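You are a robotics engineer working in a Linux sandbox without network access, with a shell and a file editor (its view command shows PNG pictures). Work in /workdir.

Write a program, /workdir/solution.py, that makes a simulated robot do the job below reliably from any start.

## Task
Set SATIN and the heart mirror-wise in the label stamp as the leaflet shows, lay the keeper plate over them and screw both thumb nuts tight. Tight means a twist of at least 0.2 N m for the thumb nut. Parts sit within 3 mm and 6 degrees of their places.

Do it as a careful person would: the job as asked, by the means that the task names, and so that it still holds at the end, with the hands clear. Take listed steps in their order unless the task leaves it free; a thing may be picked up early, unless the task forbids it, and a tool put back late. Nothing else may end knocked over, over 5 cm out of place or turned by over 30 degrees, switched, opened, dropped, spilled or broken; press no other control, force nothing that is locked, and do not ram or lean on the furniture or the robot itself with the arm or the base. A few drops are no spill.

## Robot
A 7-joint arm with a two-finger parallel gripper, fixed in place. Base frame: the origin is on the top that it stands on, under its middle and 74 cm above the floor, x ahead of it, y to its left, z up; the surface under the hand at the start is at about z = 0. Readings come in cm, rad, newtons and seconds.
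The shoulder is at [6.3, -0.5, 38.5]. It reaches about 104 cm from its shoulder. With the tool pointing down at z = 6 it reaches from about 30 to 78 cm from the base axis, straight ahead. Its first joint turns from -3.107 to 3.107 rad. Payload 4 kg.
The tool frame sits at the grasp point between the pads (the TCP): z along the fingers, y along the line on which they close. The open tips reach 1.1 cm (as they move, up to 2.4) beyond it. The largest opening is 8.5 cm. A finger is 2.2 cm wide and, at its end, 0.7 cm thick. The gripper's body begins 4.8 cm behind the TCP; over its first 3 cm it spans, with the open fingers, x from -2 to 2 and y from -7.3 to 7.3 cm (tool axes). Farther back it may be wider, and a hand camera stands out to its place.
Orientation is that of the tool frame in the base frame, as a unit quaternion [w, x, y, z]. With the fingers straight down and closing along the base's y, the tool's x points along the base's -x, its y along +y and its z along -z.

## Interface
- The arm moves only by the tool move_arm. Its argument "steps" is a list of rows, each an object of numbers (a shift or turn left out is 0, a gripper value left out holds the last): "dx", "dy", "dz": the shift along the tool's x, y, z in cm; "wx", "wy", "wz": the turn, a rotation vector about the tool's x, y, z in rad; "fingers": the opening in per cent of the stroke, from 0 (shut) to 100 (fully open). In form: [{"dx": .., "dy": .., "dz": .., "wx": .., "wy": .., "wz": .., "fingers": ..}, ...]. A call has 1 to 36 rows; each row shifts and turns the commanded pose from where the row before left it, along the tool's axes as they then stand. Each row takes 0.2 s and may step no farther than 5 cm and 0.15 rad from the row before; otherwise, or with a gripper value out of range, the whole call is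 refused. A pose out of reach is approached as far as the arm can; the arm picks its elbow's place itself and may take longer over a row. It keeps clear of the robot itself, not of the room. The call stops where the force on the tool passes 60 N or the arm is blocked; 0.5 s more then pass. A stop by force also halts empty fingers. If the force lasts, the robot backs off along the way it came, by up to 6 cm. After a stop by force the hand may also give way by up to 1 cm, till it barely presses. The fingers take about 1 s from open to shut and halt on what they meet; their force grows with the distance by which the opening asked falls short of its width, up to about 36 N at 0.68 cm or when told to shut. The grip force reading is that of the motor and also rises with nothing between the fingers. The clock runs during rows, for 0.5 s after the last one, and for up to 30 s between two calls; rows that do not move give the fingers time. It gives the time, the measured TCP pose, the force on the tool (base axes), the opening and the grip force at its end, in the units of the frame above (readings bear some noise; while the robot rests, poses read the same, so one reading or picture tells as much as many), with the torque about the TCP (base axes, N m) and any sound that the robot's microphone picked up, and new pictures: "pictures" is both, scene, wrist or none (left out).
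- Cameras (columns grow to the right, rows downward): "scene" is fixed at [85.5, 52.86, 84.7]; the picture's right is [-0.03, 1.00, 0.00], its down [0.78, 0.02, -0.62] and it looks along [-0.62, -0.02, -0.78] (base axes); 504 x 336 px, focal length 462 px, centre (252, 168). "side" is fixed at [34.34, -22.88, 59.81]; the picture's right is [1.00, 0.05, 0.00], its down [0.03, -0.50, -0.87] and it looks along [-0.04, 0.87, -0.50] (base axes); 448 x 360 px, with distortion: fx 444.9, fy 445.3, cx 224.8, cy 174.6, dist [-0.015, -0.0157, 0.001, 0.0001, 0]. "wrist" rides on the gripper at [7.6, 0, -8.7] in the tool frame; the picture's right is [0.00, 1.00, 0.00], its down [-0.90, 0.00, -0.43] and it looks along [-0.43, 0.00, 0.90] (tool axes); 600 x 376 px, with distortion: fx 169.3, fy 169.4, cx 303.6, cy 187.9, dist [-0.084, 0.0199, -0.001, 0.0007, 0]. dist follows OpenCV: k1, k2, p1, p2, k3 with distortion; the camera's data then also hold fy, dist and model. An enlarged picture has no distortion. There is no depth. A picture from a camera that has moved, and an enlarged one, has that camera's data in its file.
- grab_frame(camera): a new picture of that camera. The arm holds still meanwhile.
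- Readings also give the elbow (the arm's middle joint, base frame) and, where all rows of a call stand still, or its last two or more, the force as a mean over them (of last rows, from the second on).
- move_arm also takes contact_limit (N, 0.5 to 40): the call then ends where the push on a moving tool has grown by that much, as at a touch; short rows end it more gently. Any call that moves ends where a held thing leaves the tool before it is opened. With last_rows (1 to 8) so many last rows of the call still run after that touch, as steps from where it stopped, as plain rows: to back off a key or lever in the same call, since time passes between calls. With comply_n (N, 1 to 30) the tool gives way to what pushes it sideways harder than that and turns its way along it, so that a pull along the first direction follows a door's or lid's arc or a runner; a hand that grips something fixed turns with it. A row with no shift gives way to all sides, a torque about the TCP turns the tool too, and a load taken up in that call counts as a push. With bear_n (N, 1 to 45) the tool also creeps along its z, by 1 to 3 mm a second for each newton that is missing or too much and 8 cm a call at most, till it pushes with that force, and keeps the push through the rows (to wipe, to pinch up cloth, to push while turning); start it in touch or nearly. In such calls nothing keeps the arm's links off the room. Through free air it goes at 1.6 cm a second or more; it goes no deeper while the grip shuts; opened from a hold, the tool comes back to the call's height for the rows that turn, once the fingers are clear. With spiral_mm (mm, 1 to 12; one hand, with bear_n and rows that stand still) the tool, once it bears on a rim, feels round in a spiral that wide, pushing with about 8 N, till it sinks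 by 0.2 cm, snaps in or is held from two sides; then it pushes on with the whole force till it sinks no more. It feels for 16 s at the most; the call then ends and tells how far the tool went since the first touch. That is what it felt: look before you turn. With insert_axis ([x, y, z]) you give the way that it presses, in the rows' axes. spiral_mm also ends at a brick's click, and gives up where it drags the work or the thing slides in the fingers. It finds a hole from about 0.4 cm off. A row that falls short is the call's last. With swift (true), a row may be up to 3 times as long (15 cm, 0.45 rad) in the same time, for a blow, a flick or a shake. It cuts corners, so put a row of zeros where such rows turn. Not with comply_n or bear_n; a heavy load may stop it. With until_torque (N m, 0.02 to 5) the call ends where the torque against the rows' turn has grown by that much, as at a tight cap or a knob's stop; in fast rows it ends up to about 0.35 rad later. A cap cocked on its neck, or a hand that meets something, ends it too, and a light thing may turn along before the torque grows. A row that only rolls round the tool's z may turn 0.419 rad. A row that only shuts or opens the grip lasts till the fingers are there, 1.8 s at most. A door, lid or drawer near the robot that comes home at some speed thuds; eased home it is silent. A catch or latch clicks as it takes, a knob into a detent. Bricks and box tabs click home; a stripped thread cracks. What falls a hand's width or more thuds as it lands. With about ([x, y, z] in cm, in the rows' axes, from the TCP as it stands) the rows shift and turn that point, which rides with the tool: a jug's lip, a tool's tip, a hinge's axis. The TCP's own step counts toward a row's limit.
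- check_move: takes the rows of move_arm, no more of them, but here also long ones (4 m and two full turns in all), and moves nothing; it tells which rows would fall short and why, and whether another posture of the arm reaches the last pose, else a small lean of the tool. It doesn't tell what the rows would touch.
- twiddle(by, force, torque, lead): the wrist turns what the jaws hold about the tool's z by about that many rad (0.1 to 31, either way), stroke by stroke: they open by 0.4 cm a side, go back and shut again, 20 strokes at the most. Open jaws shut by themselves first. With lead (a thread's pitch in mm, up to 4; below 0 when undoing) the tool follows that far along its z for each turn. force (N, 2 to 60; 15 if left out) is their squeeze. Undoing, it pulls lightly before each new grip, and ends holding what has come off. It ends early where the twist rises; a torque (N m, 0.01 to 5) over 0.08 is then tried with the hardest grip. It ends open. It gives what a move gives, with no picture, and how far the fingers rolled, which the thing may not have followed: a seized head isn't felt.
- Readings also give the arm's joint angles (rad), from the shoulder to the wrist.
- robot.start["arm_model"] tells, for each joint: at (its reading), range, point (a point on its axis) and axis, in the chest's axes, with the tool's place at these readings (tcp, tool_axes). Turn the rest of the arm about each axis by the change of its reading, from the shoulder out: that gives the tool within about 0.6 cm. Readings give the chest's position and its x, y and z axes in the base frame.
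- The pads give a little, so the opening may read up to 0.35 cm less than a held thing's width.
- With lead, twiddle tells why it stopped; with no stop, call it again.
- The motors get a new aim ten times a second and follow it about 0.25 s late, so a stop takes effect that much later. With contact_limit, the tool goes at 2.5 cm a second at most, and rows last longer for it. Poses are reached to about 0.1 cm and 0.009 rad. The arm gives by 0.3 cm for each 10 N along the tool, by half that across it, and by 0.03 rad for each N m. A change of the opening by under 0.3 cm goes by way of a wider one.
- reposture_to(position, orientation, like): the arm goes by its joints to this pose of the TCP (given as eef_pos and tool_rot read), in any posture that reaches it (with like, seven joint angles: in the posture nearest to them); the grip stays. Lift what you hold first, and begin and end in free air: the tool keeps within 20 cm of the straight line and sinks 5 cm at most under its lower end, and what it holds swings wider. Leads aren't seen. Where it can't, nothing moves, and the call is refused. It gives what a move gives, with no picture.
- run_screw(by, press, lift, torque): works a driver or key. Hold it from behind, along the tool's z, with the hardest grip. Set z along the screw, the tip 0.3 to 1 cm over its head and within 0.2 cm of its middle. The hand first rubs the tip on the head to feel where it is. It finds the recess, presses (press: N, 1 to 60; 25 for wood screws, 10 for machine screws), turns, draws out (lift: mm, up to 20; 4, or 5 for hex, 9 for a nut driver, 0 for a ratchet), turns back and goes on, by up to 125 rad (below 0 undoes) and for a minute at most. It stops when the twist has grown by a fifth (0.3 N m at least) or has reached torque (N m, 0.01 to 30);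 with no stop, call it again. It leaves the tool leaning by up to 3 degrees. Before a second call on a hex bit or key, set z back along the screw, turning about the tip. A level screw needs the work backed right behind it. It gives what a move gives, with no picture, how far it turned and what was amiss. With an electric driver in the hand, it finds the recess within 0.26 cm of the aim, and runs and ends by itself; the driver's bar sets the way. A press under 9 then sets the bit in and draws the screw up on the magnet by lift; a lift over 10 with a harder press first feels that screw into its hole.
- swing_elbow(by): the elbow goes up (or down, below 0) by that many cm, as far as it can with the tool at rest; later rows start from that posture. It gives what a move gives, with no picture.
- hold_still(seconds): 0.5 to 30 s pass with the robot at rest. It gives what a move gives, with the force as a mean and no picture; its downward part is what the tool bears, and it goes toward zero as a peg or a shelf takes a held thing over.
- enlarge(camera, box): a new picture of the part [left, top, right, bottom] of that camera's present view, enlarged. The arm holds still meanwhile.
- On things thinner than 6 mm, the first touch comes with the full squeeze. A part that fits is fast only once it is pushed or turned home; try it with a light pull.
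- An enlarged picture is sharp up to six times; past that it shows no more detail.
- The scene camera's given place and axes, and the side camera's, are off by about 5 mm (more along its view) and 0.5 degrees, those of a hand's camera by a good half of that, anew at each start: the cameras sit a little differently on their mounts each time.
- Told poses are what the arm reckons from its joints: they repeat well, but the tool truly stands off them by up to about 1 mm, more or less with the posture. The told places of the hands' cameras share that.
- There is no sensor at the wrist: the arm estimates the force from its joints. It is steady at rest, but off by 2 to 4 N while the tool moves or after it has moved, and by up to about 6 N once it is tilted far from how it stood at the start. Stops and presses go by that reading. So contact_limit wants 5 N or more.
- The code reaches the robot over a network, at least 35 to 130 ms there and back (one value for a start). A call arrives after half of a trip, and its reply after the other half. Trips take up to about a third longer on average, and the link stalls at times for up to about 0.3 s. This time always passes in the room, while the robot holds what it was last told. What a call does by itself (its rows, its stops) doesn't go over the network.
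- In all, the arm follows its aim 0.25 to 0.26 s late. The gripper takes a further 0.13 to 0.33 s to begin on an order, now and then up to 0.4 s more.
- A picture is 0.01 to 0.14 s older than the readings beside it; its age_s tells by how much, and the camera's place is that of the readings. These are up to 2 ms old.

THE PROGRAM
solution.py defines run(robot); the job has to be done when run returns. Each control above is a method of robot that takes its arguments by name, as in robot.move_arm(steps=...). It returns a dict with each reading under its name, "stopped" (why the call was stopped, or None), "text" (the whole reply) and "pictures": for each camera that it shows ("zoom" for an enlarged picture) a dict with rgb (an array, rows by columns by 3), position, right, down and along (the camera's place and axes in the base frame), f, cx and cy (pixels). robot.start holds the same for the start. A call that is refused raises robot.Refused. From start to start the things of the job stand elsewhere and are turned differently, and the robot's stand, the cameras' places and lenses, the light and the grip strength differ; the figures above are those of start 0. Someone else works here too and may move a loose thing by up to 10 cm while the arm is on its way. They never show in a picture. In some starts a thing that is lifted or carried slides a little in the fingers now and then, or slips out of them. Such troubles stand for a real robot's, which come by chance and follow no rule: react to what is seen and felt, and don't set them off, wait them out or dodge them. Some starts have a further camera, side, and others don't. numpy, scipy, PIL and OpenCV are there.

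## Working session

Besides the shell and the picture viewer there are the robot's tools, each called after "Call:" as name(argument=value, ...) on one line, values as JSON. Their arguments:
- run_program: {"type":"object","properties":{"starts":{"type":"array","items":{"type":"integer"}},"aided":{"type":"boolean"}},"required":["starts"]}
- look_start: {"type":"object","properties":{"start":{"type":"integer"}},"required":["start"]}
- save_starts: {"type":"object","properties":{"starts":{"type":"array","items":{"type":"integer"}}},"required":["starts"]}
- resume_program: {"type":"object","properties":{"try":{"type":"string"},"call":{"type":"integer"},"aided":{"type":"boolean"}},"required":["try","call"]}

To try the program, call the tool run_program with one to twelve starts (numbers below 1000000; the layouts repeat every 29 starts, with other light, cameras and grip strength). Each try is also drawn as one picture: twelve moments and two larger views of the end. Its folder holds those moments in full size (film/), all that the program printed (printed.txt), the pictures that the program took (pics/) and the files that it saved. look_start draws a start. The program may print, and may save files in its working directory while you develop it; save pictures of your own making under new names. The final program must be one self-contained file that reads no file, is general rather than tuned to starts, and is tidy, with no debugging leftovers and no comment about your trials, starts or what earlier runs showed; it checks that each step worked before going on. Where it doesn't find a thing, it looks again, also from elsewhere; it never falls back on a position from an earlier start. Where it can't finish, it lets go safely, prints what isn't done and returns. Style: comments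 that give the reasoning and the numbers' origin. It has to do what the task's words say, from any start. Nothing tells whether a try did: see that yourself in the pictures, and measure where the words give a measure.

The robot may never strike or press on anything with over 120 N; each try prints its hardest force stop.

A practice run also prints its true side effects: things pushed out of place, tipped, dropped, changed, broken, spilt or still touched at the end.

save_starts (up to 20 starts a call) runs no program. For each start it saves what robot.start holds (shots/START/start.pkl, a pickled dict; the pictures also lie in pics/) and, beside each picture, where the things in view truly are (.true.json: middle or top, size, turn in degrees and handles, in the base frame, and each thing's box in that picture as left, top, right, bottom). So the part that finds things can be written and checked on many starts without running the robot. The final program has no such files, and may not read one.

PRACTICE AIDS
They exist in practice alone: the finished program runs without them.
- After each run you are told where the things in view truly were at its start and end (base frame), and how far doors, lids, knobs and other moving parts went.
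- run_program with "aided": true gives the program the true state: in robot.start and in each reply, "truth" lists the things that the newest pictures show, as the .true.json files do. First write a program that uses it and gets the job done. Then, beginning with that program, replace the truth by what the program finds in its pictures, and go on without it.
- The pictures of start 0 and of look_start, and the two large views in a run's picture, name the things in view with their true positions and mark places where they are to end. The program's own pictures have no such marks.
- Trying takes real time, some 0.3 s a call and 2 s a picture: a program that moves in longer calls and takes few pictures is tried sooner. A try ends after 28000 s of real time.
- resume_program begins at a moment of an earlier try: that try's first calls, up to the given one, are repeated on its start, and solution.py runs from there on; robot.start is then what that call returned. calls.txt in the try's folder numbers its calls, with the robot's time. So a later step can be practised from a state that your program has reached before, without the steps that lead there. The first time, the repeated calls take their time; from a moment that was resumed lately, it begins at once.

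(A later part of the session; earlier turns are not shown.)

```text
[114 279s]   . examine thumb nut [ 21.8 -26.6   1.2] -> None  
[116 280s]   .    fit_level thumb nut [ 17.94 -27.26   1.2 ] yaw -90.0 tilt 0.0 0.25
[116 280s]   . examine thumb nut [ 17.  -26.7   1.2] -> None  
[119 291s]   .    fit_level thumb nut [32.31 60.53  1.2 ] yaw -90.0 tilt 0.0 0.33
[119 291s]   . examine thumb nut [31.5 60.   1.2] -> None  
[121 292s]   .    fit_level thumb nut [29.44 62.    1.2 ] yaw -90.0 tilt 0.0 0.35
[121 292s]   . examine thumb nut [29.  62.5  1.2] -> None  
[123 294s]   .    fit_level thumb nut [29.76 60.39  1.2 ] yaw -90.0 tilt 0.0 0.31
[123 294s]   . examine thumb nut [29.4 60.3  1.2] -> None  
[125 301s]   .    fit_level thumb nut [33.3  -7.03  1.2 ] yaw -90.0 tilt 0.0 0.22
[125 301s]   . examine thumb nut [32.4 -5.9  1.2] -> None  
[127 304s]   .    fit_level thumb nut [ 16.95 -26.06   1.2 ] yaw -90.0 tilt 0.0 0.32
[127 304s]   . examine thumb nut [ 17.2 -24.4   1.2] -> None  
[129 305s]   .    fit_level thumb nut [ 18.08 -27.29   1.2 ] yaw -90.0 tilt 0.0 0.33
[129 305s]   . examine thumb nut [ 19.6 -27.2   1.2] -> None  
Traceback (most recent call last):
  File "solution.py", line 1493, in run
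    try: _real_run(_R)
         ~~~~~~~~~^^^^
  File "solution.py", line 1433, in run
    search.find_board(); search.survey()
                         ~~~~~~~~~~~~~^^
  File "solution.py", line 1295, in survey
    raise Stuck("could not find " + ", ".join(lacking))
<run_path>.Stuck: could not find 5 block, 1 thumb nut

[129 305s] END calls 129 pics 64 cpu 78

start 5: the program ran to its end; ended at 210 s after 97 calls; force stops 0; side effects: none; picture: runs/009_start5/film.png
truly, at the start (base frame, cm): type holder middle [40.1, 9.5, 3.9], turned 155.0 degrees; letter s block middle [51.0, 15.8, 2.7], turned 77.0 degrees; letter a block middle [32.9, -8.8, 2.7], turned 72.0 degrees; letter t block middle [78.7, 28.0, 1.0], turned -157.0 degrees; letter i block middle [54.8, 24.4, 2.7], turned 2.0 degrees; letter n block middle [73.9, 22.7, 2.7], turned 23.0 degrees; heart block middle [66.7, 4.3, 2.7], turned -103.0 degrees; keeper plate middle [38.0, -14.3, 2.7], turned -135.0 degrees; thumb nut middle [58.6, -5.3, 2.0], turned -68.0 degrees; thumb nut middle [25.3, -5.0, 2.0], turned 95.0 degrees; stamp kit board middle [57.2, -5.3, 1.2], turned -135.0 degrees; stamp leaflet middle [70.1, -18.4, 14.5], turned -135.0 degrees
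truly, at the end (base frame, cm): type holder middle [40.1, 9.5, 3.9], turned 155.0 degrees; letter s block middle [51.0, 15.8, 2.7], turned 77.0 degrees; letter a block middle [32.9, -8.8, 2.7], turned 72.0 degrees; letter t block middle [78.7, 28.0, 1.0], turned -157.0 degrees; letter i block middle [54.8, 24.4, 2.7], turned 2.0 degrees; letter n block middle [73.9, 22.7, 2.7], turned 23.0 degrees; heart block middle [66.7, 4.3, 2.7], turned -103.0 degrees; keeper plate middle [38.0, -14.3, 2.7], turned -135.0 degrees; thumb nut middle [58.6, -5.3, 2.0], turned -68.0 degrees; thumb nut middle [25.3, -5.0, 2.0], turned 95.0 degrees; red scrunchie middle [79.5, 35.7, 1.4], its own corners [[79.1, 38.4, 1.4], [76.7, 35.7, 1.3], [80.0, 32.7, 1.3], [82.3, 35.2, 1.4]], 73% lying open; ribbon reel middle [85.8, 29.3, 1.5], turned -135.0 degrees; order tray middle [85.6, 35.4, 0.6], turned -135.0 degrees; pink hair claw middle [85.3, 41.5, 1.9], turned -135.0 degrees; hair pin tin middle [91.6, 35.1, 1.4], turned -135.0 degrees; stamp kit board middle [57.2, -5.3, 1.2], turned -135.0 degrees

[32 69s]   . examine block [55.  24.1  1.2] -> None  
[34 74s]   . examine block [33.3 -9.1  1.2] -> None  
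[34 74s]   .    spot_nuts [(0.94, 58.0, -5.0, 1.0), (0.86, 25.0, -5.0, 1.0), (0.52, 74.0, -10.0, 1.0), (0.45, 65.0, -17.0, 1.0), (0.4, 54.0, -26.0, 1.0), (0.39, 74.0, 23.0, 1.0), (0.38, 51.0, 15.0, 1.0), (0.35, 9.0, -19.0, 1.0), (0.35, 67.0, 4.0, 1.0), (0.34, 32.0, -16.0, 1.0)]
[36 91s]   .    fit_level thumb nut [58.58 -5.16  1.19] yaw -135.4 tilt 0.0 0.83
[36 91s]   . examine thumb nut [58.4 -5.2  1.2] -> thumb nut [58.58 -5.16  1.19] yaw -135.4 tilt 0.0 | true thumb nut off [-0.02  0.14 -0.01] yaw -68.0 tilt 0
[38 95s]   .    fit_level thumb nut [25.33 -4.85  1.2 ] yaw -135.4 tilt 0.0 0.88
[38 95s]   . examine thumb nut [25.3 -4.9  1.2] -> thumb nut [25.33 -4.85  1.2 ] yaw -135.4 tilt 0.0 | true thumb nut off [ 0.03  0.15 -0.  ] yaw 95.0 tilt 0
[54 120s]   .    spot_blocks [(0.3, 78.0, 28.0, 1.0), (0.24, 50.0, 16.0, 1.0), (0.18, 55.0, 25.0, 1.0), (0.14, 74.0, 22.0, 1.0)]
[56 131s]   .    upright None 0.0
[60 139s]   .    any [77.33 27.51  0.67] yaw -171.0 tilt 80.9 0.74
[60 139s]   . examine block [78.4 28.2  1.2] -> block [77.33 27.51  0.67] yaw -171.0 tilt 80.9 | true letter t block off [ 0.02  0.07 -0.09] yaw -157.0 tilt 80
[62 143s]   . examine block [50.4 16.3  1.2] -> None  
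[64 144s]   . examine block [55.3 25.1  1.2] -> None  
[66 147s]   . examine block [74.  22.2  1.2] -> None  
[81 178s]   .    spot_blocks [(0.29, 79.0, 28.0, 1.0), (0.23, 50.0, 16.0, 1.0), (0.22, 54.0, 24.0, 1.0), (0.2, 73.0, 24.0, 1.0)]
[83 184s]   .    upright None 0.0
[87 192s]   .    any [77.35 27.48  0.65] yaw -169.9 tilt 80.3 0.75
[87 192s]   . examine block [78.7 28.3  1.2] -> block [77.35 27.48  0.65] yaw -169.9 tilt 80.3 | true letter t block off [ 0.03  0.07 -0.1 ] yaw -157.0 tilt 80
[89 196s]   . examine block [50.4 16.2  1.2] -> None  
[91 198s]   . examine block [53.8 24.5  1.2] -> None  
[93 200s]   .    upright None 0.0
[97 210s]   .    any [78.31 27.6   1.86] yaw 112.4 tilt 168.1 0.47
[97 210s]   . examine block [73.4 23.7  1.2] -> None  
Traceback (most recent call last):
  File "solution.py", line 1493, in run
    try: _real_run(_R)
         ~~~~~~~~~^^^^
  File "solution.py", line 1433, in run
    search.find_board(); search.survey()
                         ~~~~~~~~~~~~~^^
  File "solution.py", line 1295, in survey
    raise Stuck("could not find " + ", ".join(lacking))
<run_path>.Stuck: could not find 5 block

[97 210s] END calls 97 pics 49 cpu 50

start 10: the program ran to its end; ended at 239 s after 107 calls; force stops 0; side effects: none; picture: runs/009_start10/film.png
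truly, at the start (base frame, cm): type holder middle [49.5, 15.4, 3.9], turned 83.0 degrees; letter s block middle [39.1, 26.1, 2.7], turned -113.0 degrees; letter a block middle [24.1, 27.1, 1.4], turned -171.0 degrees; letter t block middle [58.4, 30.2, 2.7], turned -26.0 degrees; letter i block middle [58.0, 35.6, 2.7], turned -19.0 degrees; letter n block middle [38.6, 35.5, 2.7], turned 131.0 degrees; heart block middle [39.8, 12.3, 2.7], turned 15.0 degrees; keeper plate middle [82.1, 25.0, 2.7], turned -1.0 degrees; thumb nut middle [81.6, 11.4, 2.0], turned 33.0 degrees; thumb nut middle [58.0, 13.6, 2.0], turned -116.0 degrees; ribbon reel middle [18.6, 30.0, 1.5], turned 0.0 degrees; hair pin tin middle [10.4, 30.0, 1.4], turned 0.0 degrees; order tray middle [14.5, 25.5, 0.6], turned 0.0 degrees; red scrunchie middle [18.6, 21.0, 1.4], its own corners [[16.9, 18.7, 1.4], [20.5, 19.0, 1.3], [20.3, 23.4, 1.3], [16.9, 23.3, 1.4]], 72% lying open; pink hair claw middle [10.4, 21.0, 1.9], turned 0.0 degrees; left window handle middle [26.5, 67.9, 60.7], turned to 0.0 degrees (shut 0.0, open 90.0)
truly, at the end (base frame, cm): type holder middle [49.5, 15.4, 3.9], turned 83.0 degrees; letter s block middle [39.1, 26.1, 2.7], turned -113.0 degrees; letter a block middle [24.1, 27.1, 1.4], turned -171.0 degrees; letter t block middle [58.4, 30.2, 2.7], turned -26.0 degrees; letter i block middle [58.0, 35.6, 2.7], turned -19.0 degrees; letter n block middle [38.6, 35.5, 2.7], turned 131.0 degrees; heart block middle [39.8, 12.3, 2.7], turned 15.0 degrees; keeper plate middle [82.1, 25.0, 2.7], turned -1.0 degrees; thumb nut middle [81.6, 11.4, 2.0], turned 33.0 degrees; thumb nut middle [58.0, 13.6, 2.0], turned -116.0 degrees; stamp kit board middle [62.2,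 32.4, 1.2], turned -1.0 degrees; red scrunchie middle [18.6, 21.0, 1.4], its own corners [[16.9, 18.7, 1.4], [20.5, 19.0, 1.3], [20.3, 23.4, 1.3], [16.9, 23.3, 1.4]], 72% lying open; ribbon reel middle [18.6, 30.0, 1.5], turned 0.0 degrees; stamp leaflet middle [62.6, 50.8, 14.5], turned -1.0 degrees; order tray middle [14.5, 25.5, 0.6], turned 0.0 degrees; pink hair claw middle [10.4, 21.0, 1.9], turned 0.0 degrees
truly, parts that move: left window handle turns from 0 (shut) to 90 (open) degrees: 0 at the start, 0 to 0 on the way, 0 at the end
 
[35 81s]   . examine block [57.4 35.4  1.2] -> None  
[37 84s]   . examine block [39.7 12.8  1.2] -> None  
[39 86s]   . examine block [38.8 25.4  1.2] -> None  
[39 86s]   .    spot_nuts [(0.86, 58.0, 14.0, 1.0), (0.71, 82.0, 11.0, 1.0), (0.51, 65.0, 46.0, 1.0), (0.5, 59.0, 48.0, 1.0), (0.49, 39.0, 26.0, 1.0), (0.46, 80.0, 44.0, 1.0), (0.42, 55.0, 49.0, 1.0), (0.4, 82.0, 44.0, 1.0), (0.4, 59.0, 30.0, 1.0), (0.38, 58.0, 36.0, 1.0)]
[41 104s]   .    fit_level thumb nut [57.95 13.71  1.17] yaw -1.0 tilt 0.0 0.76
[41 104s]   . examine thumb nut [58.2 13.5  1.2] -> thumb nut [57.95 13.71  1.17] yaw -1.0 tilt 0.0 | true thumb nut off [-0.05  0.12 -0.03] yaw -116.0 tilt 0
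[43 107s]   .    fit_level thumb nut [81.56 11.56  1.19] yaw -1.0 tilt 0.0 0.76
[43 107s]   . examine thumb nut [81.5 11.3  1.2] -> thumb nut [81.56 11.56  1.19] yaw -1.0 tilt 0.0 | true thumb nut off [-0.04  0.16 -0.01] yaw 33.0 tilt 0
[59 131s]   .    spot_blocks [(0.29, 24.0, 27.0, 1.0), (0.27, 39.0, 35.0, 1.0), (0.26, 59.0, 30.0, 1.0), (0.25, 58.0, 35.0, 1.0), (0.24, 39.0, 26.0, 1.0), (0.16, 40.0, 12.0, 1.0)]
[61 141s]   .    upright None 0.0
[66 158s]   .    any [25.41 27.39  0.32] yaw 2.2 tilt 59.7 0.4
[66 158s]   . examine block [24.4 27.   1.2] -> None  
[68 162s]   . examine block [38.9 35.2  1.2] -> None  
[70 164s]   .    upright None 0.0
[74 174s]   .    any [58.04 35.09  2.7 ] yaw -24.6 tilt 159.2 0.32
[74 174s]   . examine block [58.8 30.   1.2] -> None  
[76 176s]   . examine block [58.4 35.4  1.2] -> None  
[78 179s]   . examine block [39.2 25.9  1.2] -> None  
[80 181s]   . examine block [39.9 11.9  1.2] -> None  
[94 207s]   .    spot_blocks [(0.27, 24.0, 28.0, 1.0), (0.24, 39.0, 12.0, 1.0), (0.24, 38.0, 36.0, 1.0), (0.23, 38.0, 26.0, 1.0)]
[96 213s]   .    upright None 0.0
[101 230s]   .    any [25.46 27.25  0.28] yaw 18.8 tilt 59.6 0.42
[101 230s]   . examine block [24.1 27.6  1.2] -> None  
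[103 234s]   . examine block [38.9 12.1  1.2] -> None  
[105 237s]   . examine block [37.8 35.6  1.2] -> None  
[107 239s]   . examine block [38.1 26.5  1.2] -> None  
Traceback (most recent call last):
  File "solution.py", line 1493, in run
    try: _real_run(_R)
         ~~~~~~~~~^^^^
  File "solution.py", line 1433, in run
    search.find_board(); search.survey()
                         ~~~~~~~~~~~~~^^
  File "solution.py", line 1295, in survey
    raise Stuck("could not find " + ", ".join(lacking))
<run_path>.Stuck: could not find 6 block

[107 239s] END calls 107 pics 53 cpu 44

start 12: the program ran to its end; ended at 190 s after 90 calls; force stops 0; side effects: none; picture: runs/009_start12/film.png
truly, at the start (base frame, cm): type holder middle [56.0, -2.2, 3.9], turned -39.0 degrees; letter s block middle [71.4, 7.7, 2.7], turned -22.0 degrees; letter a block middle [67.5, 17.6, 2.7], turned -97.0 degrees; letter t block middle [59.2, 16.9, 2.7], turned -62.0 degrees; letter i block middle [52.9, 28.2, 2.7], turned 97.0 degrees; letter n block middle [32.8, 2.4, 2.7], turned -96.0 degrees; heart block middle [64.5, 26.2, 2.7], turned -168.0 degrees; keeper plate middle [31.8, -19.4, 2.7], turned -135.0 degrees; thumb nut middle [49.8, -14.4, 2.0], turned 3.0 degrees; thumb nut middle [25.5, 1.5, 2.0], turned 20.0 degrees; red scrunchie middle [72.4, 28.6, 1.4], its own corners [[72.0, 31.4, 1.4], [69.6, 28.6, 1.3], [72.9, 25.7, 1.3], [75.2, 28.1, 1.4]], 71% lying open; ribbon reel middle [78.8, 22.2, 1.5], turned -135.0 degrees; stamp kit board middle [50.9, -10.2, 1.2], turned -135.0 degrees; order tray middle [78.5, 28.3, 0.6], turned -135.0 degrees; pink hair claw middle [78.2, 34.4, 1.9], turned -135.0 degrees
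truly, at the end (base frame, cm): type holder middle [56.0, -2.2, 3.9], turned -39.0 degrees; letter s block middle [71.4, 7.7, 2.7], turned -22.0 degrees; letter a block middle [67.5, 17.6, 2.7], turned -97.0 degrees; letter t block middle [59.2, 16.9, 2.7], turned -62.0 degrees; letter i block middle [52.9, 28.2, 2.7], turned 97.0 degrees; letter n block middle [32.8, 2.4, 2.7], turned -96.0 degrees; heart block middle [64.5, 26.2, 2.7], turned -168.0 degrees; keeper plate middle [31.8, -19.4, 2.7], turned -135.0 degrees; thumb nut middle [49.8, -14.4, 2.0], turned 3.0 degrees; thumb nut middle [25.5, 1.5, 2.0], turned 20.0 degrees; red scrunchie middle [72.4, 28.6, 1.4], its own corners [[72.0, 31.4, 1.4], [69.6, 28.6, 1.3], [72.9, 25.7, 1.3], [75.2, 28.1, 1.4]], 71% lying open; ribbon reel middle [78.8, 22.2, 1.5], turned -135.0 degrees; order tray middle [78.5, 28.3, 0.6], turned -135.0 degrees; pink hair claw middle [78.2, 34.4, 1.9], turned -135.0 degrees; stamp kit board middle [50.9, -10.2, 1.2], turned -135.0 degrees; hair pin tin middle [84.6, 28.0, 1.4], turned -135.0 degrees
 39s]   .    spot_blocks [(0.24, 58.0, 17.0, 1.0), (0.14, 33.0, 2.0, 1.0), (0.12, 70.0, 7.0, 1.0), (0.12, 67.0, 17.0, 1.0), (0.1, 65.0, 26.0, 1.0)]
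[22 46s]   . examine block [58.4 16.6  1.2] -> None  
[24 50s]   . examine block [33.2  2.1  1.2] -> None  
[26 53s]   . examine block [69.8  7.3  1.2] -> None  
[28 55s]   .    upright None 0.0
[32 63s]   .    any [59.33 16.99  2.93] yaw 119.6 tilt 173.4 0.48
[32 63s]   . examine block [66.8 17.5  1.2] -> None  
[34 65s]   . examine block [64.6 25.6  1.2] -> None  
[34 65s]   .    spot_nuts [(0.75, 25.0, 1.0, 1.0), (0.7, 50.0, -14.0, 1.0), (0.57, 68.0, -15.0, 1.0), (0.51, 59.0, -22.0, 1.0), (0.45, 48.0, -31.0, 1.0), (0.44, 59.0, 17.0, 1.0), (0.42, 72.0, -13.0, 1.0), (0.4, 71.0, 8.0, 1.0), (0.39, 70.0, 28.0, 1.0), (0.38, 67.0, 17.0, 1.0)]
[36 84s]   .    fit_level thumb nut [25.47  1.52  1.19] yaw -135.1 tilt 0.0 0.64
[36 84s]   . examine thumb nut [25.5  1.4  1.2] -> thumb nut [25.47  1.52  1.19] yaw -135.1 tilt 0.0 | true thumb nut off [-0.03  0.02 -0.01] yaw 20.0 tilt 0
[38 87s]   .    fit_level thumb nut [ 49.87 -14.31   1.18] yaw -135.1 tilt 0.0 0.57
[38 87s]   . examine thumb nut [ 49.9 -14.3   1.2] -> thumb nut [ 49.87 -14.31   1.18] yaw -135.1 tilt 0.0 | true thumb nut off [ 0.07  0.09 -0.02] yaw 3.0 tilt 0
[54 115s]   .    spot_blocks [(0.26, 33.0, 3.0, 1.0), (0.23, 60.0, 16.0, 1.0), (0.23, 71.0, 8.0, 1.0), (0.2, 68.0, 18.0, 1.0), (0.16, 54.0, 28.0, 1.0), (0.14, 65.0, 26.0, 1.0)]
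[56 123s]   . examine block [32.9  3.1  1.2] -> None  
[58 126s]   .    upright None 0.0
[62 134s]   .    any [66.73 17.56  3.01] yaw -96.9 tilt 152.3 0.3
[62 134s]   . examine block [59.8 16.4  1.2] -> None  
[64 137s]   . examine block [70.9  8.   1.2] -> None  
[66 139s]   . examine block [68.3 17.5  1.2] -> None  
[68 141s]   . examine block [53.6 28.4  1.2] -> None  
[70 143s]   . examine block [64.7 25.9  1.2] -> None  
[86 181s]   .    spot_blocks [(0.26, 65.0, 27.0, 1.0), (0.12, 52.0, 28.0, 1.0)]
[88 188s]   . examine block [64.5 27.1  1.2] -> None  
[90 190s]   . examine block [52.4 28.1  1.2] -> None  
Traceback (most recent call last):
  File "solution.py", line 1493, in run
    try: _real_run(_R)
         ~~~~~~~~~^^^^
  File "solution.py", line 1433, in run
    search.find_board(); search.survey()
                         ~~~~~~~~~~~~~^^
  File "solution.py", line 1295, in survey
    raise Stuck("could not find " + ", ".join(lacking))
<run_path>.Stuck: could not find 6 block

[90 190s] END calls 90 pics 45 cpu 40

start 20: the program ran to its end; ended at 166 s after 81 calls; force stops 0; side effects: none; picture: runs/009_start20/film.png
truly, at the start (base frame, cm): type holder middle [69.2, 27.6, 3.9], turned 44.0 degrees; letter s block middle [54.1, 30.6, 2.7], turned -34.0 degrees; letter a block middle [72.9, 19.7, 2.7], turned 145.0 degrees; letter t block middle [89.2, 30.3, 2.7], turned -157.0 degrees; letter i block middle [69.9, 14.6, 2.7], turned 144.0 degrees; letter n block middle [63.8, 39.1, 2.7], turned -132.0 degrees; heart block middle [48.5, 17.1, 2.7], turned -112.0 degrees; keeper plate middle [52.6, 0.5, 2.7], turned -132.0 degrees; thumb nut middle [75.6, 8.5, 2.0], turned 59.0 degrees; thumb nut middle [42.2, -3.2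, 2.0], turned -66.0 degrees; stamp leaflet middle [84.9, -1.7, 14.5], turned -132.0 degrees; stamp kit board middle [71.3, 10.7, 1.2], turned -132.0 degrees; satin scarf middle [33.0, -28.3, 1.9], its own corners [[34.7, -20.6, 0.0], [22.8, -27.5, 0.0], [33.5, -45.5, 0.5], [46.3, -26.0, 0.0]], 33% lying open; teal scrunchie middle [23.1, -3.0, 1.4], its own corners [[24.0, -0.4, 1.5], [20.2, -2.6, 1.3], [23.1, -5.8, 1.3], [25.9, -2.1, 1.4]], 71% lying open
truly, at the end (base frame, cm): type holder middle [69.2, 27.6, 3.9], turned 44.0 degrees; letter s block middle [54.1, 30.6, 2.7], turned -34.0 degrees; letter a block middle [72.9, 19.7, 2.7], turned 145.0 degrees; letter t block middle [89.2, 30.3, 2.7], turned -157.0 degrees; letter i block middle [69.9, 14.6, 2.7], turned 144.0 degrees; letter n block middle [63.8, 39.1, 2.7], turned -132.0 degrees; heart block middle [48.5, 17.1, 2.7], turned -112.0 degrees; keeper plate middle [52.6, 0.5, 2.7], turned -132.0 degrees; thumb nut middle [75.6, 8.5, 2.0], turned 59.0 degrees; thumb nut middle [42.2, -3.2, 2.0], turned -66.0 degrees; stamp kit board middle [71.3, 10.7, 1.2], turned -132.0 degrees; red scrunchie middle [93.6, 49.8, 1.4], its own corners [[93.2, 52.5, 1.4], [90.8, 49.8, 1.3], [94.1, 46.9, 1.3], [96.4, 49.3, 1.4]], 71% lying open; stamp leaflet middle [84.9, -1.7, 14.5], turned -132.0 degrees; ribbon reel middle [100.0, 43.4, 1.5], turned -135.0 degrees; order tray middle [99.7, 49.5, 0.6], turned -135.0 degrees
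0, 27.0, 2.0)]
[20 39s]   .    fit_level keeper plate [53.12  0.73  2.91] yaw -130.8 tilt 0.0 0.83
[20 39s]   . examine keeper plate [52.4  0.6  2.9] -> keeper plate [53.12  0.73  2.91] yaw -130.8 tilt 0.0 | true keeper plate off [ 0.52  0.23 -0.04] yaw -132.0 tilt 0
[20 39s]   .    spot_blocks [(0.2, 54.0, 31.0, 1.0), (0.2, 73.0, 20.0, 1.0), (0.11, 70.0, 15.0, 1.0), (0.1, 64.0, 40.0, 1.0)]
[22 46s]   . examine block [53.5 30.9  1.2] -> None  
[24 48s]   .    upright None 0.0
[28 55s]   .    any [70.16 14.67  0.35] yaw 149.5 tilt 18.8 0.24
[28 55s]   . examine block [73.1 19.6  1.2] -> None  
[30 58s]   . examine block [69.8 15.1  1.2] -> None  
[32 60s]   . examine block [64.  39.8  1.2] -> None  
[32 60s]   .    spot_nuts [(0.84, 42.0, -3.0, 1.0), (0.6, 75.0, 8.0, 1.0), (0.5, 54.0, 31.0, 1.0), (0.42, 89.0, 30.0, 1.0), (0.42, 80.0, -0.0, 1.0), (0.41, 54.0, 7.0, 1.0), (0.4, 47.0, -1.0, 1.0), (0.39, 75.0, -4.0, 1.0), (0.37, 48.0, 18.0, 1.0), (0.36, 63.0, 39.0, 1.0)]
[34 80s]   .    fit_level thumb nut [42.05 -2.68  1.21] yaw -132.2 tilt 0.0 0.72
[34 80s]   . examine thumb nut [41.9 -3.1  1.2] -> thumb nut [42.05 -2.68  1.21] yaw -132.2 tilt 0.0 | true thumb nut off [-0.15  0.52  0.01] yaw -66.0 tilt 0
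[36 84s]   .    fit_level thumb nut [75.27  8.97  1.21] yaw -132.2 tilt 0.1 0.69
[36 84s]   . examine thumb nut [75.4  8.5  1.2] -> thumb nut [75.27  8.97  1.21] yaw -132.2 tilt 0.1 | true thumb nut off [-0.33  0.47  0.01] yaw 59.0 tilt 0
[52 110s]   .    spot_blocks [(0.24, 49.0, 17.0, 1.0), (0.19, 72.0, 20.0, 1.0), (0.15, 69.0, 15.0, 1.0), (0.11, 53.0, 31.0, 1.0), (0.1, 89.0, 31.0, 1.0)]
[54 118s]   . examine block [48.5 17.4  1.2] -> None  
[56 121s]   . examine block [72.3 20.4  1.2] -> None  
[58 122s]   . examine block [69.2 15.1  1.2] -> None  
[60 125s]   . examine block [53.1 30.6  1.2] -> None  
[62 128s]   . examine block [89.3 31.1  1.2] -> None  
[77 155s]   .    spot_blocks [(0.17, 47.0, 19.0, 1.0), (0.11, 64.0, 40.0, 1.0)]
[79 163s]   . examine block [47.4 18.5  1.2] -> None  
[81 166s]   . examine block [63.8 39.9  1.2] -> None  
Traceback (most recent call last):
  File "solution.py", line 1493, in run
    try: _real_run(_R)
         ~~~~~~~~~^^^^
  File "solution.py", line 1433, in run
    search.find_board(); search.survey()
                         ~~~~~~~~~~~~~^^
  File "solution.py", line 1295, in survey
    raise Stuck("could not find " + ", ".join(lacking))
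<run_path>.Stuck: could not find 6 block

[81 166s] END calls 81 pics 41 cpu 39

start 23: the program ran to its end; ended at 237 s after 103 calls; force stops 0; side effects: none; picture: runs/009_start23/film.png
truly, at the start (base frame, cm): type holder middle [36.9, 55.8, 3.9], turned -83.0 degrees; letter s block middle [-4.4, 44.6, 2.7], turned 72.0 degrees; letter a block middle [49.4, 58.6, 2.7], turned -33.0 degrees; letter t block middle [8.3, 42.6, 2.7], turned -63.0 degrees; letter i block middle [26.4, 65.7, 2.7], turned -23.0 degrees; letter n block middle [24.2, 59.7, 2.7], turned 114.0 degrees; heart block middle [2.5, 31.5, 1.6], turned -44.0 degrees; keeper plate middle [39.3, 76.7, 2.7], turned 45.0 degrees; thumb nut middle [28.9, 40.5, 2.0], turned -165.0 degrees; thumb nut middle [19.5, 66.7, 2.0], turned 76.0 degrees
truly, at the end (base frame, cm): type holder middle [36.9, 55.8, 3.9], turned -83.0 degrees; letter s block middle [-4.4, 44.6, 2.7], turned 72.0 degrees; letter a block middle [49.4, 58.6, 2.7], turned -33.0 degrees; letter t block middle [8.3, 42.6, 2.7], turned -63.0 degrees; letter i block middle [26.4, 65.7, 2.7], turned -23.0 degrees; letter n block middle [24.2, 59.7, 2.7], turned 114.0 degrees; heart block middle [2.5, 31.5, 1.6], turned -44.0 degrees; keeper plate middle [39.3, 76.7, 2.7], turned 45.0 degrees; thumb nut middle [28.9, 40.5, 2.0], turned -165.0 degrees; thumb nut middle [19.5, 66.7, 2.0], turned 76.0 degrees; ribbon reel middle [-8.1, 34.4, 1.5], turned 45.0 degrees; red scrunchie middle [-1.7, 27.9, 1.4], its own corners [[-1.3, 25.2, 1.4], [1.1, 27.9, 1.3], [-2.2, 30.9, 1.3], [-4.5, 28.4, 1.4]], 70% lying open; order tray middle [-7.8, 28.3, 0.6], turned 45.0 degrees; hair pin tin middle [-13.9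, 28.6, 1.4], turned 45.0 degrees; pink hair claw middle [-7.5, 22.2, 1.9], turned 45.0 degrees; stamp kit board middle [20.2, 67.5, 1.2], turned 45.0 degrees
  . examine block [24.2 59.5  1.2] -> None  
[31 70s]   . examine block [ 9.1 43.1  1.2] -> None  
[33 73s]   . examine block [49.4 57.8  1.2] -> None  
[33 73s]   .    spot_nuts [(0.89, 20.0, 67.0, 1.0), (0.68, 29.0, 40.0, 1.0), (0.61, 23.0, 89.0, 1.0), (0.55, 15.0, 81.0, 1.0), (0.47, 7.0, 76.0, 1.0), (0.45, -4.0, 44.0, 1.0), (0.41, 45.0, 78.0, 1.0), (0.41, 38.0, 71.0, 1.0), (0.4, 3.0, 74.0, 1.0), (0.39, 17.0, 82.0, 1.0)]
[35 91s]   .    fit_level thumb nut [19.25 66.68  1.2 ] yaw 45.2 tilt 0.0 0.65
[35 91s]   . examine thumb nut [19.5 66.5  1.2] -> thumb nut [19.25 66.68  1.2 ] yaw 45.2 tilt 0.0 | true thumb nut off [-0.25 -0.02 -0.  ] yaw 76.0 tilt 0
[37 94s]   .    fit_level thumb nut [28.71 40.56  1.18] yaw 45.2 tilt 0.0 0.73
[37 94s]   . examine thumb nut [29.  40.2  1.2] -> thumb nut [28.71 40.56  1.18] yaw 45.2 tilt 0.0 | true thumb nut off [-0.19  0.06 -0.02] yaw -165.0 tilt 0
[53 118s]   .    spot_blocks [(0.3, 3.0, 32.0, 1.0), (0.22, -4.0, 44.0, 1.0), (0.17, 26.0, 66.0, 1.0), (0.17, 8.0, 43.0, 1.0), (0.15, 25.0, 60.0, 1.0)]
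[55 128s]   .    upright None 0.0
[60 144s]   .    any [ 2.37 30.95  2.51] yaw 151.5 tilt 134.0 0.31
[60 144s]   . examine block [ 2.5 31.8  1.2] -> None  
[62 147s]   . examine block [-4.2 44.4  1.2] -> None  
[64 150s]   .    upright None 0.0
[68 160s]   .    any [24.65 59.39  0.5 ] yaw -61.7 tilt 8.4 0.31
[68 160s]   . examine block [26.  65.6  1.2] -> None  
[70 162s]   . examine block [ 8.4 43.1  1.2] -> None  
[72 165s]   .    upright None 0.0
[76 174s]   .    any [26.43 65.98  0.87] yaw -11.4 tilt 19.1 0.27
[76 174s]   . examine block [24.7 60.   1.2] -> None  
[90 201s]   .    spot_blocks [(0.28, 3.0, 32.0, 1.0), (0.26, 50.0, 58.0, 1.0), (0.23, 8.0, 43.0, 1.0), (0.1, -5.0, 45.0, 1.0)]
[92 208s]   .    upright None 0.0
[97 224s]   .    any [ 2.36 30.96  2.55] yaw 151.7 tilt 135.2 0.29
[97 224s]   . examine block [ 2.6 31.6  1.2] -> None  
[99 231s]   . examine block [50.  58.3  1.2] -> None  
[101 235s]   . examine block [ 7.5 42.5  1.2] -> None  
[103 237s]   . examine block [-5.3 45.2  1.2] -> None  
Traceback (most recent call last):
  File "solution.py", line 1493, in run
    try: _real_run(_R)
         ~~~~~~~~~^^^^
  File "solution.py", line 1433, in run
    search.find_board(); search.survey()
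                         ~~~~~~~~~~~~~^^
  File "solution.py", line 1295, in survey
    raise Stuck("could not find " + ", ".join(lacking))
<run_path>.Stuck: could not find 6 block

[103 237s] END calls 103 pics 51 cpu 44

start 25: the program ran to its end; ended at 280 s after 115 calls; force stops 0; side effects: none; picture: runs/009_start25/film.png
truly, at the start (base frame, cm): type holder middle [56.3, 10.0, 3.8], turned -65.0 degrees; letter s block middle [19.2, 33.1, 1.6], turned 73.0 degrees; letter a block middle [57.7, 39.0, 2.7], turned -95.0 degrees; letter t block middle [27.5, 38.5, 2.7], turned -82.0 degrees; letter i block middle [33.1, 27.0, 2.7], turned 106.0 degrees; letter n block middle [38.4, 26.5, 2.7], turned -100.0 degrees; heart block middle [19.5, 25.8, 1.2], turned 9.0 degrees; keeper plate middle [78.0, 30.2, 2.7], turned 0.0 degrees; thumb nut middle [51.6, 27.1, 2.0], turned 108.0 degrees; thumb nut middle [65.2, 41.8, 2.0], turned -10.0 degrees; stamp kit board middle [58.0, 37.3, 1.2], turned 0.0 degrees
truly, at the end (base frame, cm): type holder middle [56.3, 10.0, 3.8], turned -65.0 degrees; letter s block middle [19.2, 33.1, 1.6], turned 73.0 degrees; letter a block middle [57.7, 39.0, 2.7], turned -95.0 degrees; letter t block middle [27.5, 38.5, 2.7], turned -82.0 degrees; letter i block middle [33.1, 27.0, 2.7], turned 106.0 degrees; letter n block middle [38.4, 26.5, 2.7], turned -100.0 degrees; heart block middle [19.5, 25.8, 1.2], turned 9.0 degrees; keeper plate middle [78.0, 30.2, 2.7], turned 0.0 degrees; thumb nut middle [51.6, 27.1, 2.0], turned 108.0 degrees; thumb nut middle [65.2, 41.8, 2.0], turned -10.0 degrees; ribbon reel middle [13.6, 35.0, 1.5], turned 0.0 degrees; stamp kit board middle [58.0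, 37.3, 1.2], turned 0.0 degrees; red scrunchie middle [13.5, 26.0, 1.4], its own corners [[11.9, 23.8, 1.4], [15.5, 24.0, 1.3], [15.3, 28.4, 1.3], [11.9, 28.3, 1.4]], 72% lying open; stamp leaflet middle [58.1, 55.7, 14.5], turned 0.0 degrees; order tray middle [9.4, 30.5, 0.6], turned 0.0 degrees; hair pin tin middle [5.4, 35.0, 1.4], turned 0.0 degrees
1.2] -> None  
[49 115s]   .    fit_level thumb nut [27.63 38.1   1.2 ] yaw -0.6 tilt 0.0 0.27
[49 115s]   . examine thumb nut [27.3 38.4  1.2] -> None  
[51 120s]   .    fit_level thumb nut [72.78 27.2   1.2 ] yaw -0.6 tilt 0.0 0.14
[51 120s]   . examine thumb nut [72.7 27.1  1.2] -> None  
[53 123s]   .    fit_level thumb nut [50.94 56.6   1.2 ] yaw -0.6 tilt 0.0 0.09
[53 123s]   . examine thumb nut [51.3 54.9  1.2] -> None  
[69 149s]   .    spot_blocks [(0.3, 20.0, 26.0, 1.0), (0.29, 20.0, 33.0, 1.0), (0.25, 38.0, 26.0, 1.0), (0.25, 33.0, 27.0, 1.0), (0.19, 58.0, 39.0, 1.0), (0.16, 28.0, 39.0, 1.0)]
[71 158s]   .    upright None 0.0
[75 170s]   .    any [20.91 26.02  1.02] yaw 13.6 tilt 69.6 0.59
[75 170s]   . examine block [19.9 26.   1.2] -> block [20.91 26.02  1.02] yaw 13.6 tilt 69.6 | true heart block off [ 0.01 -0.04  0.35] yaw 9.0 tilt 71
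[77 173s]   .    upright None 0.0
[82 192s]   .    any [19.9  32.64  3.14] yaw 71.6 tilt 152.7 0.41
[82 192s]   . examine block [19.6 33.2  1.2] -> None  
[84 196s]   . examine block [38.3 26.1  1.2] -> None  
[86 197s]   . examine block [33.2 26.7  1.2] -> None  
[88 200s]   . examine block [58.2 39.1  1.2] -> None  
[90 203s]   . examine block [27.9 38.7  1.2] -> None  
[90 203s]   .    spot_nuts [(0.95, 65.0, 42.0, 1.0), (0.93, 52.0, 27.0, 1.0), (0.51, 65.0, 51.0, 1.0), (0.46, 73.0, 27.0, 1.0), (0.4, 33.0, 28.0, 1.0), (0.36, 39.0, 26.0, 1.0), (0.36, 12.0, 25.0, 1.0), (0.35, 28.0, 38.0, 1.0), (0.35, 102.0, 13.0, 1.0), (0.34, 105.0, 41.0, 1.0)]
[92 227s]   .    fit_level thumb nut [65.16 41.89  1.21] yaw -0.6 tilt 0.0 0.58
[92 227s]   . examine thumb nut [65.1 41.8  1.2] -> thumb nut [65.16 41.89  1.21] yaw -0.6 tilt 0.0 | true thumb nut off [-0.04  0.09  0.01] yaw -10.0 tilt 0
[106 255s]   .    spot_blocks [(0.28, 20.0, 26.0, 1.0), (0.27, 20.0, 33.0, 1.0), (0.21, 27.0, 38.0, 1.0)]
[108 261s]   .    upright None 0.0
[113 277s]   .    any [19.85 32.63  3.24] yaw -109.1 tilt 160.1 0.37
[113 277s]   . examine block [19.9 33.   1.2] -> None  
[115 280s]   . examine block [27.2 38.3  1.2] -> None  
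Traceback (most recent call last):
  File "solution.py", line 1493, in run
    try: _real_run(_R)
         ~~~~~~~~~^^^^
  File "solution.py", line 1433, in run
    search.find_board(); search.survey()
                         ~~~~~~~~~~~~~^^
  File "solution.py", line 1295, in survey
    raise Stuck("could not find " + ", ".join(lacking))
<run_path>.Stuck: could not find 5 block

[115 280s] END calls 115 pics 57 cpu 69

start 26: the program ran to its end; ended at 171 s after 83 calls; force stops 0; side effects: none; picture: runs/009_start26/film.png
truly, at the start (base frame, cm): type holder middle [40.5, 44.3, 3.9], turned 179.0 degrees; letter s block middle [28.2, 41.4, 2.7], turned 133.0 degrees; letter a block middle [66.4, 29.9, 2.7], turned -109.0 degrees; letter t block middle [41.2, 19.9, 2.7], turned -41.0 degrees; letter i block middle [16.4, 38.7, 2.7], turned -144.0 degrees; letter n block middle [41.2, 28.0, 2.7], turned 112.0 degrees; heart block middle [30.1, 34.0, 2.7], turned 128.0 degrees; keeper plate middle [71.3, 35.4, 2.7], turned -1.0 degrees; thumb nut middle [52.6, 16.3, 2.0], turned 105.0 degrees; thumb nut middle [61.8, 18.8, 2.0], turned 95.0 degrees; stamp kit board middle [51.4, 42.8, 1.2], turned -1.0 degrees; stamp leaflet middle [51.8, 61.2, 14.5], turned -1.0 degrees
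truly, at the end (base frame, cm): type holder middle [40.5, 44.3, 3.9], turned 179.0 degrees; letter s block middle [28.2, 41.4, 2.7], turned 133.0 degrees; letter a block middle [66.4, 29.9, 2.7], turned -109.0 degrees; letter t block middle [41.2, 19.9, 2.7], turned -41.0 degrees; letter i block middle [16.4, 38.7, 2.7], turned -144.0 degrees; letter n block middle [41.2, 28.0, 2.7], turned 112.0 degrees; heart block middle [30.1, 34.0, 2.7], turned 128.0 degrees; keeper plate middle [71.3, 35.4, 2.7], turned -1.0 degrees; thumb nut middle [52.6, 16.3, 2.0], turned 105.0 degrees; thumb nut middle [61.8, 18.8, 2.0], turned 95.0 degrees; red scrunchie middle [8.6, 31.0, 1.4], its own corners [[7.0, 28.7, 1.4], [10.6, 29.0, 1.3], [10.3, 33.4, 1.3], [7.0, 33.3, 1.4]], 71% lying open; ribbon reel middle [8.6, 40.0, 1.5], turned 0.0 degrees; order tray middle [4.5, 35.5, 0.6], turned 0.0 degrees; pink hair claw middle [0.4, 31.0, 1.9], turned 0.0 degrees; hair pin tin middle [0.4, 40.0, 1.4], turned 0.0 degrees; stamp kit board middle [51.4, 42.8, 1.2], turned -1.0 degrees
 [71.17 35.63  2.92] yaw -0.8 tilt 0.0 0.83
[22 42s]   . examine keeper plate [70.9 34.8  2.9] -> keeper plate [71.17 35.63  2.92] yaw -0.8 tilt 0.0 | true keeper plate off [-0.13  0.23 -0.03] yaw -1.0 tilt 0
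[22 42s]   .    spot_blocks [(0.25, 42.0, 20.0, 1.0), (0.16, 41.0, 28.0, 1.0), (0.16, 28.0, 41.0, 1.0), (0.14, 66.0, 30.0, 1.0), (0.1, 30.0, 34.0, 1.0)]
[24 48s]   . examine block [41.9 20.3  1.2] -> None  
[26 50s]   . examine block [41.2 28.   1.2] -> None  
[28 52s]   . examine block [27.9 41.5  1.2] -> None  
[30 56s]   . examine block [66.5 30.   1.2] -> None  
[32 60s]   . examine block [29.9 33.9  1.2] -> None  
[32 60s]   .    spot_nuts [(0.91, 53.0, 16.0, 1.0), (0.77, 62.0, 19.0, 1.0), (0.52, 54.0, 57.0, 1.0), (0.48, 30.0, 34.0, 1.0), (0.47, 28.0, 42.0, 1.0), (0.42, 60.0, 55.0, 1.0), (0.42, 68.0, 54.0, 1.0), (0.4, 76.0, 32.0, 1.0), (0.39, 72.0, 55.0, 1.0), (0.37, 42.0, 20.0, 1.0)]
[34 79s]   .    fit_level thumb nut [52.37 16.51  1.21] yaw -1.3 tilt 0.0 0.69
[34 79s]   . examine thumb nut [53.  16.2  1.2] -> thumb nut [52.37 16.51  1.21] yaw -1.3 tilt 0.0 | true thumb nut off [-0.23  0.21  0.01] yaw 105.0 tilt 0
[36 81s]   .    fit_level thumb nut [61.54 18.99  1.21] yaw -1.3 tilt 0.0 0.7
[36 81s]   . examine thumb nut [62.2 18.8  1.2] -> thumb nut [61.54 18.99  1.21] yaw -1.3 tilt 0.0 | true thumb nut off [-0.26  0.19  0.01] yaw 95.0 tilt 0
[52 106s]   .    spot_blocks [(0.25, 42.0, 28.0, 1.0), (0.24, 17.0, 38.0, 1.0), (0.24, 42.0, 20.0, 1.0), (0.24, 28.0, 42.0, 1.0), (0.21, 30.0, 34.0, 1.0), (0.18, 67.0, 30.0, 1.0)]
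[54 114s]   . examine block [41.7 28.2  1.2] -> None  
[56 117s]   . examine block [16.5 38.1  1.2] -> None  
[58 120s]   . examine block [41.5 19.6  1.2] -> None  
[60 122s]   . examine block [27.8 41.9  1.2] -> None  
[62 124s]   . examine block [30.5 33.7  1.2] -> None  
[64 128s]   . examine block [66.8 29.6  1.2] -> None  
[79 162s]   .    spot_blocks [(0.23, 28.0, 42.0, 1.0), (0.22, 16.0, 39.0, 1.0)]
[81 169s]   . examine block [28.2 42.2  1.2] -> None  
[83 171s]   . examine block [16.4 39.3  1.2] -> None  
Traceback (most recent call last):
  File "solution.py", line 1493, in run
    try: _real_run(_R)
         ~~~~~~~~~^^^^
  File "solution.py", line 1433, in run
    search.find_board(); search.survey()
                         ~~~~~~~~~~~~~^^
  File "solution.py", line 1295, in survey
    raise Stuck("could not find " + ", ".join(lacking))
<run_path>.Stuck: could not find 6 block

[83 171s] END calls 83 pics 42 cpu 39

start 13: the program ran to its end; ended at 291 s after 117 calls; force stops 0; side effects: none; picture: runs/009_start13/film.png
truly, at the start (base frame, cm): type holder middle [40.5, 26.9, 3.9], turned 107.0 degrees; letter s block middle [16.9, 22.7, 2.7], turned -117.0 degrees; letter a block middle [59.1, 29.5, 2.7], turned 68.0 degrees; letter t block middle [25.5, 22.2, 2.7], turned -152.0 degrees; letter i block middle [24.5, 44.0, 2.7], turned 58.0 degrees; letter n block middle [47.9, 43.7, 2.7], turned -124.0 degrees; heart block middle [4.0, 33.6, 1.7], turned 85.0 degrees; keeper plate middle [62.4, 37.3, 2.7], turned 0.0 degrees; thumb nut middle [57.4, 17.5, 2.0], turned -134.0 degrees; thumb nut middle [64.9, 43.5, 2.0], turned 60.0 degrees; stamp kit board middle [42.4, 44.3, 1.2], turned 0.0 degrees
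truly, at the end (base frame, cm): type holder middle [40.5, 26.9, 3.9], turned 107.0 degrees; letter s block middle [16.9, 22.7, 2.7], turned -117.0 degrees; letter a block middle [59.1, 29.5, 2.7], turned 68.0 degrees; letter t block middle [25.5, 22.2, 2.7], turned -152.0 degrees; letter i block middle [24.5, 44.0, 2.7], turned 58.0 degrees; letter n block middle [47.9, 43.7, 2.7], turned -124.0 degrees; heart block middle [4.0, 33.6, 1.7], turned 85.0 degrees; keeper plate middle [62.4, 37.3, 2.7], turned 0.0 degrees; thumb nut middle [57.4, 17.5, 2.0], turned -134.0 degrees; thumb nut middle [64.9, 43.5, 2.0], turned 60.0 degrees; ribbon reel middle [-1.4, 40.0, 1.5], turned 0.0 degrees; red scrunchie middle [-1.4, 31.0, 1.4], its own corners [[-3.1, 28.7, 1.4], [0.6, 29.0, 1.3], [0.3, 33.4, 1.3], [-3.1, 33.3, 1.4]], 72% lying open; order tray middle [-5.5, 35.5, 0.6], turned 0.0 degrees; pink hair claw middle [-9.6, 31.0, 1.9], turned 0.0 degrees; hair pin tin middle [-9.6, 40.0, 1.4], turned 0.0 degrees
w -0.3 tilt 0.0 0.26
[47 111s]   . examine thumb nut [16.9 23.   1.2] -> None  
[49 115s]   .    fit_level thumb nut [61.48 57.51  1.2 ] yaw -0.3 tilt 0.0 0.17
[49 115s]   . examine thumb nut [62.2 56.8  1.2] -> None  
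[51 119s]   .    fit_level thumb nut [24.33 43.73  1.2 ] yaw -0.3 tilt 0.0 0.22
[51 119s]   . examine thumb nut [24.5 44.1  1.2] -> None  
[53 121s]   .    fit_level thumb nut [25.26 22.19  1.2 ] yaw -0.3 tilt 0.0 0.21
[53 121s]   . examine thumb nut [25.8 22.   1.2] -> None  
[69 149s]   .    spot_blocks [(0.3, 4.0, 34.0, 1.0), (0.25, 48.0, 44.0, 1.0), (0.24, 25.0, 44.0, 1.0), (0.17, 17.0, 23.0, 1.0), (0.13, 26.0, 22.0, 1.0)]
[71 160s]   .    upright None 0.0
[76 176s]   .    any [ 4.23 33.41  3.19] yaw -97.7 tilt 172.7 0.44
[76 176s]   . examine block [ 4.5 33.5  1.2] -> None  
[78 183s]   . examine block [47.9 43.5  1.2] -> None  
[80 186s]   . examine block [24.5 43.8  1.2] -> None  
[82 188s]   . examine block [16.5 22.8  1.2] -> None  
[84 190s]   . examine block [25.9 21.8  1.2] -> None  
[84 190s]   .    spot_nuts [(0.91, 57.0, 18.0, 1.0), (0.78, 65.0, 44.0, 1.0), (0.44, 59.0, 56.0, 1.0), (0.43, 25.0, 44.0, 1.0), (0.42, 16.0, 22.0, 1.0), (0.4, -4.0, 13.0, 1.0), (0.34, 0.0, 30.0, 1.0), (0.34, -0.0, 34.0, 1.0), (0.33, 25.0, 22.0, 1.0), (0.33, 48.0, 44.0, 1.0)]
[86 213s]   .    fit_level thumb nut [64.89 43.67  1.21] yaw -0.3 tilt 0.0 0.58
[86 213s]   . examine thumb nut [64.6 43.7  1.2] -> thumb nut [64.89 43.67  1.21] yaw -0.3 tilt 0.0 | true thumb nut off [-0.01  0.17  0.01] yaw 60.0 tilt 0
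[102 252s]   .    spot_blocks [(0.24, 17.0, 23.0, 1.0), (0.22, 60.0, 29.0, 1.0), (0.22, 25.0, 22.0, 1.0), (0.2, 24.0, 45.0, 1.0), (0.14, 4.0, 35.0, 1.0)]
[104 260s]   . examine block [16.6 23.1  1.2] -> None  
[106 264s]   . examine block [59.6 29.4  1.2] -> None  
[108 267s]   . examine block [25.1 21.6  1.2] -> None  
[110 270s]   . examine block [23.8 44.5  1.2] -> None  
[112 273s]   .    upright None 0.0
[117 291s]   .    any [ 4.5  33.41  2.98] yaw -94.1 tilt 165.1 0.39
[117 291s]   . examine block [ 3.8 34.5  1.2] -> None  
Traceback (most recent call last):
  File "solution.py", line 1493, in run
    try: _real_run(_R)
         ~~~~~~~~~^^^^
  File "solution.py", line 1433, in run
    search.find_board(); search.survey()
                         ~~~~~~~~~~~~~^^
  File "solution.py", line 1295, in survey
    raise Stuck("could not find " + ", ".join(lacking))
<run_path>.Stuck: could not find 6 block

[117 291s] END calls 117 pics 57 cpu 62

start 18: the program ran to its end; ended at 196 s after 86 calls; force stops 0; side effects: none; picture: runs/009_start18/film.png
truly, at the start (base frame, cm): type holder middle [64.0, -7.2, 3.9], turned -67.0 degrees; letter s block middle [40.3, 7.7, 2.7], turned 39.0 degrees; letter a block middle [37.7, -5.3, 2.7], turned -101.0 degrees; letter t block middle [33.6, -3.6, 2.7], turned 75.0 degrees; letter i block middle [56.1, 10.7, 2.7], turned 176.0 degrees; letter n block middle [51.6, -27.1, 2.7], turned -70.0 degrees; heart block middle [33.6, 13.7, 1.7], turned -132.0 degrees; keeper plate middle [77.3, -25.3, 2.7], turned -45.0 degrees; thumb nut middle [61.9, -30.2, 2.0], turned 121.0 degrees; thumb nut middle [46.5, -15.4, 2.0], turned 147.0 degrees; stamp kit board middle [68.2, -6.1, 1.2], turned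 -45.0 degrees
truly, at the end (base frame, cm): type holder middle [64.0, -7.2, 3.9], turned -67.0 degrees; letter s block middle [40.3, 7.7, 2.7], turned 39.0 degrees; letter a block middle [37.7, -5.3, 2.7], turned -101.0 degrees; letter t block middle [33.6, -3.6, 2.7], turned 75.0 degrees; letter i block middle [56.1, 10.7, 2.7], turned 176.0 degrees; letter n block middle [51.6, -27.1, 2.7], turned -70.0 degrees; heart block middle [33.6, 13.7, 1.7], turned -132.0 degrees; keeper plate middle [77.3, -25.3, 2.7], turned -45.0 degrees; thumb nut middle [61.9, -30.2, 2.0], turned 121.0 degrees; thumb nut middle [46.5, -15.4, 2.0], turned 147.0 degrees; ribbon reel middle [34.4, 22.2, 1.5], turned -45.0 degrees; order tray middle [28.3, 21.9, 0.6], turned -45.0 degrees; red scrunchie middle [28.0, 15.8, 1.4], its own corners [[25.2, 15.4, 1.4], [28.0, 13.0, 1.3], [30.9, 16.3, 1.3], [28.5, 18.6, 1.4]], 71% lying open; hair pin tin middle [28.6, 28.0, 1.4], turned -45.0 degrees; pink hair claw middle [22.2, 21.6, 1.9], turned -45.0 degrees
31 68s]   . examine block [37.8 -5.5  1.2] -> A block [37.98 -5.1   1.21] yaw -103.0 tilt 0.0 | true letter a block off [0.28 0.2  0.02] yaw -101.0 tilt 0
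[33 70s]   .    upright T 0.64
[33 70s]   . examine block [33.6 -3.8  1.2] -> T block [33.89 -3.38  1.21] yaw 75.1 tilt 0.0 | true letter t block off [0.29 0.22 0.02] yaw 75.0 tilt 0
[35 72s]   .    upright S 0.74
[35 72s]   . examine block [40.2  7.3  1.2] -> S block [40.51  7.92  1.2 ] yaw -142.0 tilt 0.0 | true letter s block off [0.21 0.22 0.02] yaw 39.0 tilt 0
[35 72s]   .    spot_nuts [(0.94, 46.0, -16.0, 1.0), (0.92, 62.0, -31.0, 1.0), (0.54, 79.0, 1.0, 1.0), (0.52, 89.0, -9.0, 1.0), (0.49, 83.0, -4.0, 1.0), (0.42, 56.0, 10.0, 1.0), (0.42, 91.0, -12.0, 1.0), (0.42, 41.0, 7.0, 1.0), (0.42, 51.0, -27.0, 1.0), (0.41, 33.0, -4.0, 1.0)]
[37 89s]   .    fit_level thumb nut [ 46.77 -15.16   1.21] yaw -45.3 tilt 0.0 0.63
[37 89s]   . examine thumb nut [ 46.  -15.6   1.2] -> thumb nut [ 46.77 -15.16   1.21] yaw -45.3 tilt 0.0 | true thumb nut off [0.27 0.24 0.01] yaw 147.0 tilt 0
[39 92s]   .    fit_level thumb nut [ 62.19 -30.08   1.22] yaw -45.3 tilt 0.0 0.61
[39 92s]   . examine thumb nut [ 61.7 -30.6   1.2] -> thumb nut [ 62.19 -30.08   1.22] yaw -45.3 tilt 0.0 | true thumb nut off [0.29 0.12 0.02] yaw 121.0 tilt 0
[55 115s]   .    spot_blocks [(0.3, 34.0, 13.0, 1.0), (0.27, 56.0, 11.0, 1.0), (0.26, 38.0, -5.0, 1.0), (0.25, 51.0, -27.0, 1.0), (0.23, 41.0, 7.0, 1.0), (0.22, 34.0, -4.0, 1.0)]
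[57 125s]   .    upright None 0.0
[62 140s]   .    any [33.81 13.34  3.3 ] yaw 44.6 tilt 175.0 0.34
[62 140s]   . examine block [34.4 13.4  1.2] -> None  
[64 147s]   .    upright N 0.62
[64 147s]   . examine block [ 51.4 -27.2   1.2] -> N block [ 51.96 -26.98   1.21] yaw 110.2 tilt 0.0 | true letter n block off [0.36 0.12 0.02] yaw -70.0 tilt 0
[79 175s]   .    spot_blocks [(0.26, 34.0, 14.0, 1.0), (0.23, 53.0, -28.0, 1.0), (0.23, 56.0, 10.0, 1.0)]
[81 181s]   .    upright None 0.0
[86 196s]   .    any [34.05 13.27  3.55] yaw 45.8 tilt 174.6 0.24
[86 196s]   . examine block [34.1 13.9  1.2] -> None  
Traceback (most recent call last):
  File "solution.py", line 1493, in run
    try: _real_run(_R)
         ~~~~~~~~~^^^^
  File "solution.py", line 1433, in run
    search.find_board(); search.survey()
                         ~~~~~~~~~~~~~^^
  File "solution.py", line 1295, in survey
    raise Stuck("could not find " + ", ".join(lacking))
<run_path>.Stuck: could not find 1 block

[86 196s] END calls 86 pics 42 cpu 42
```

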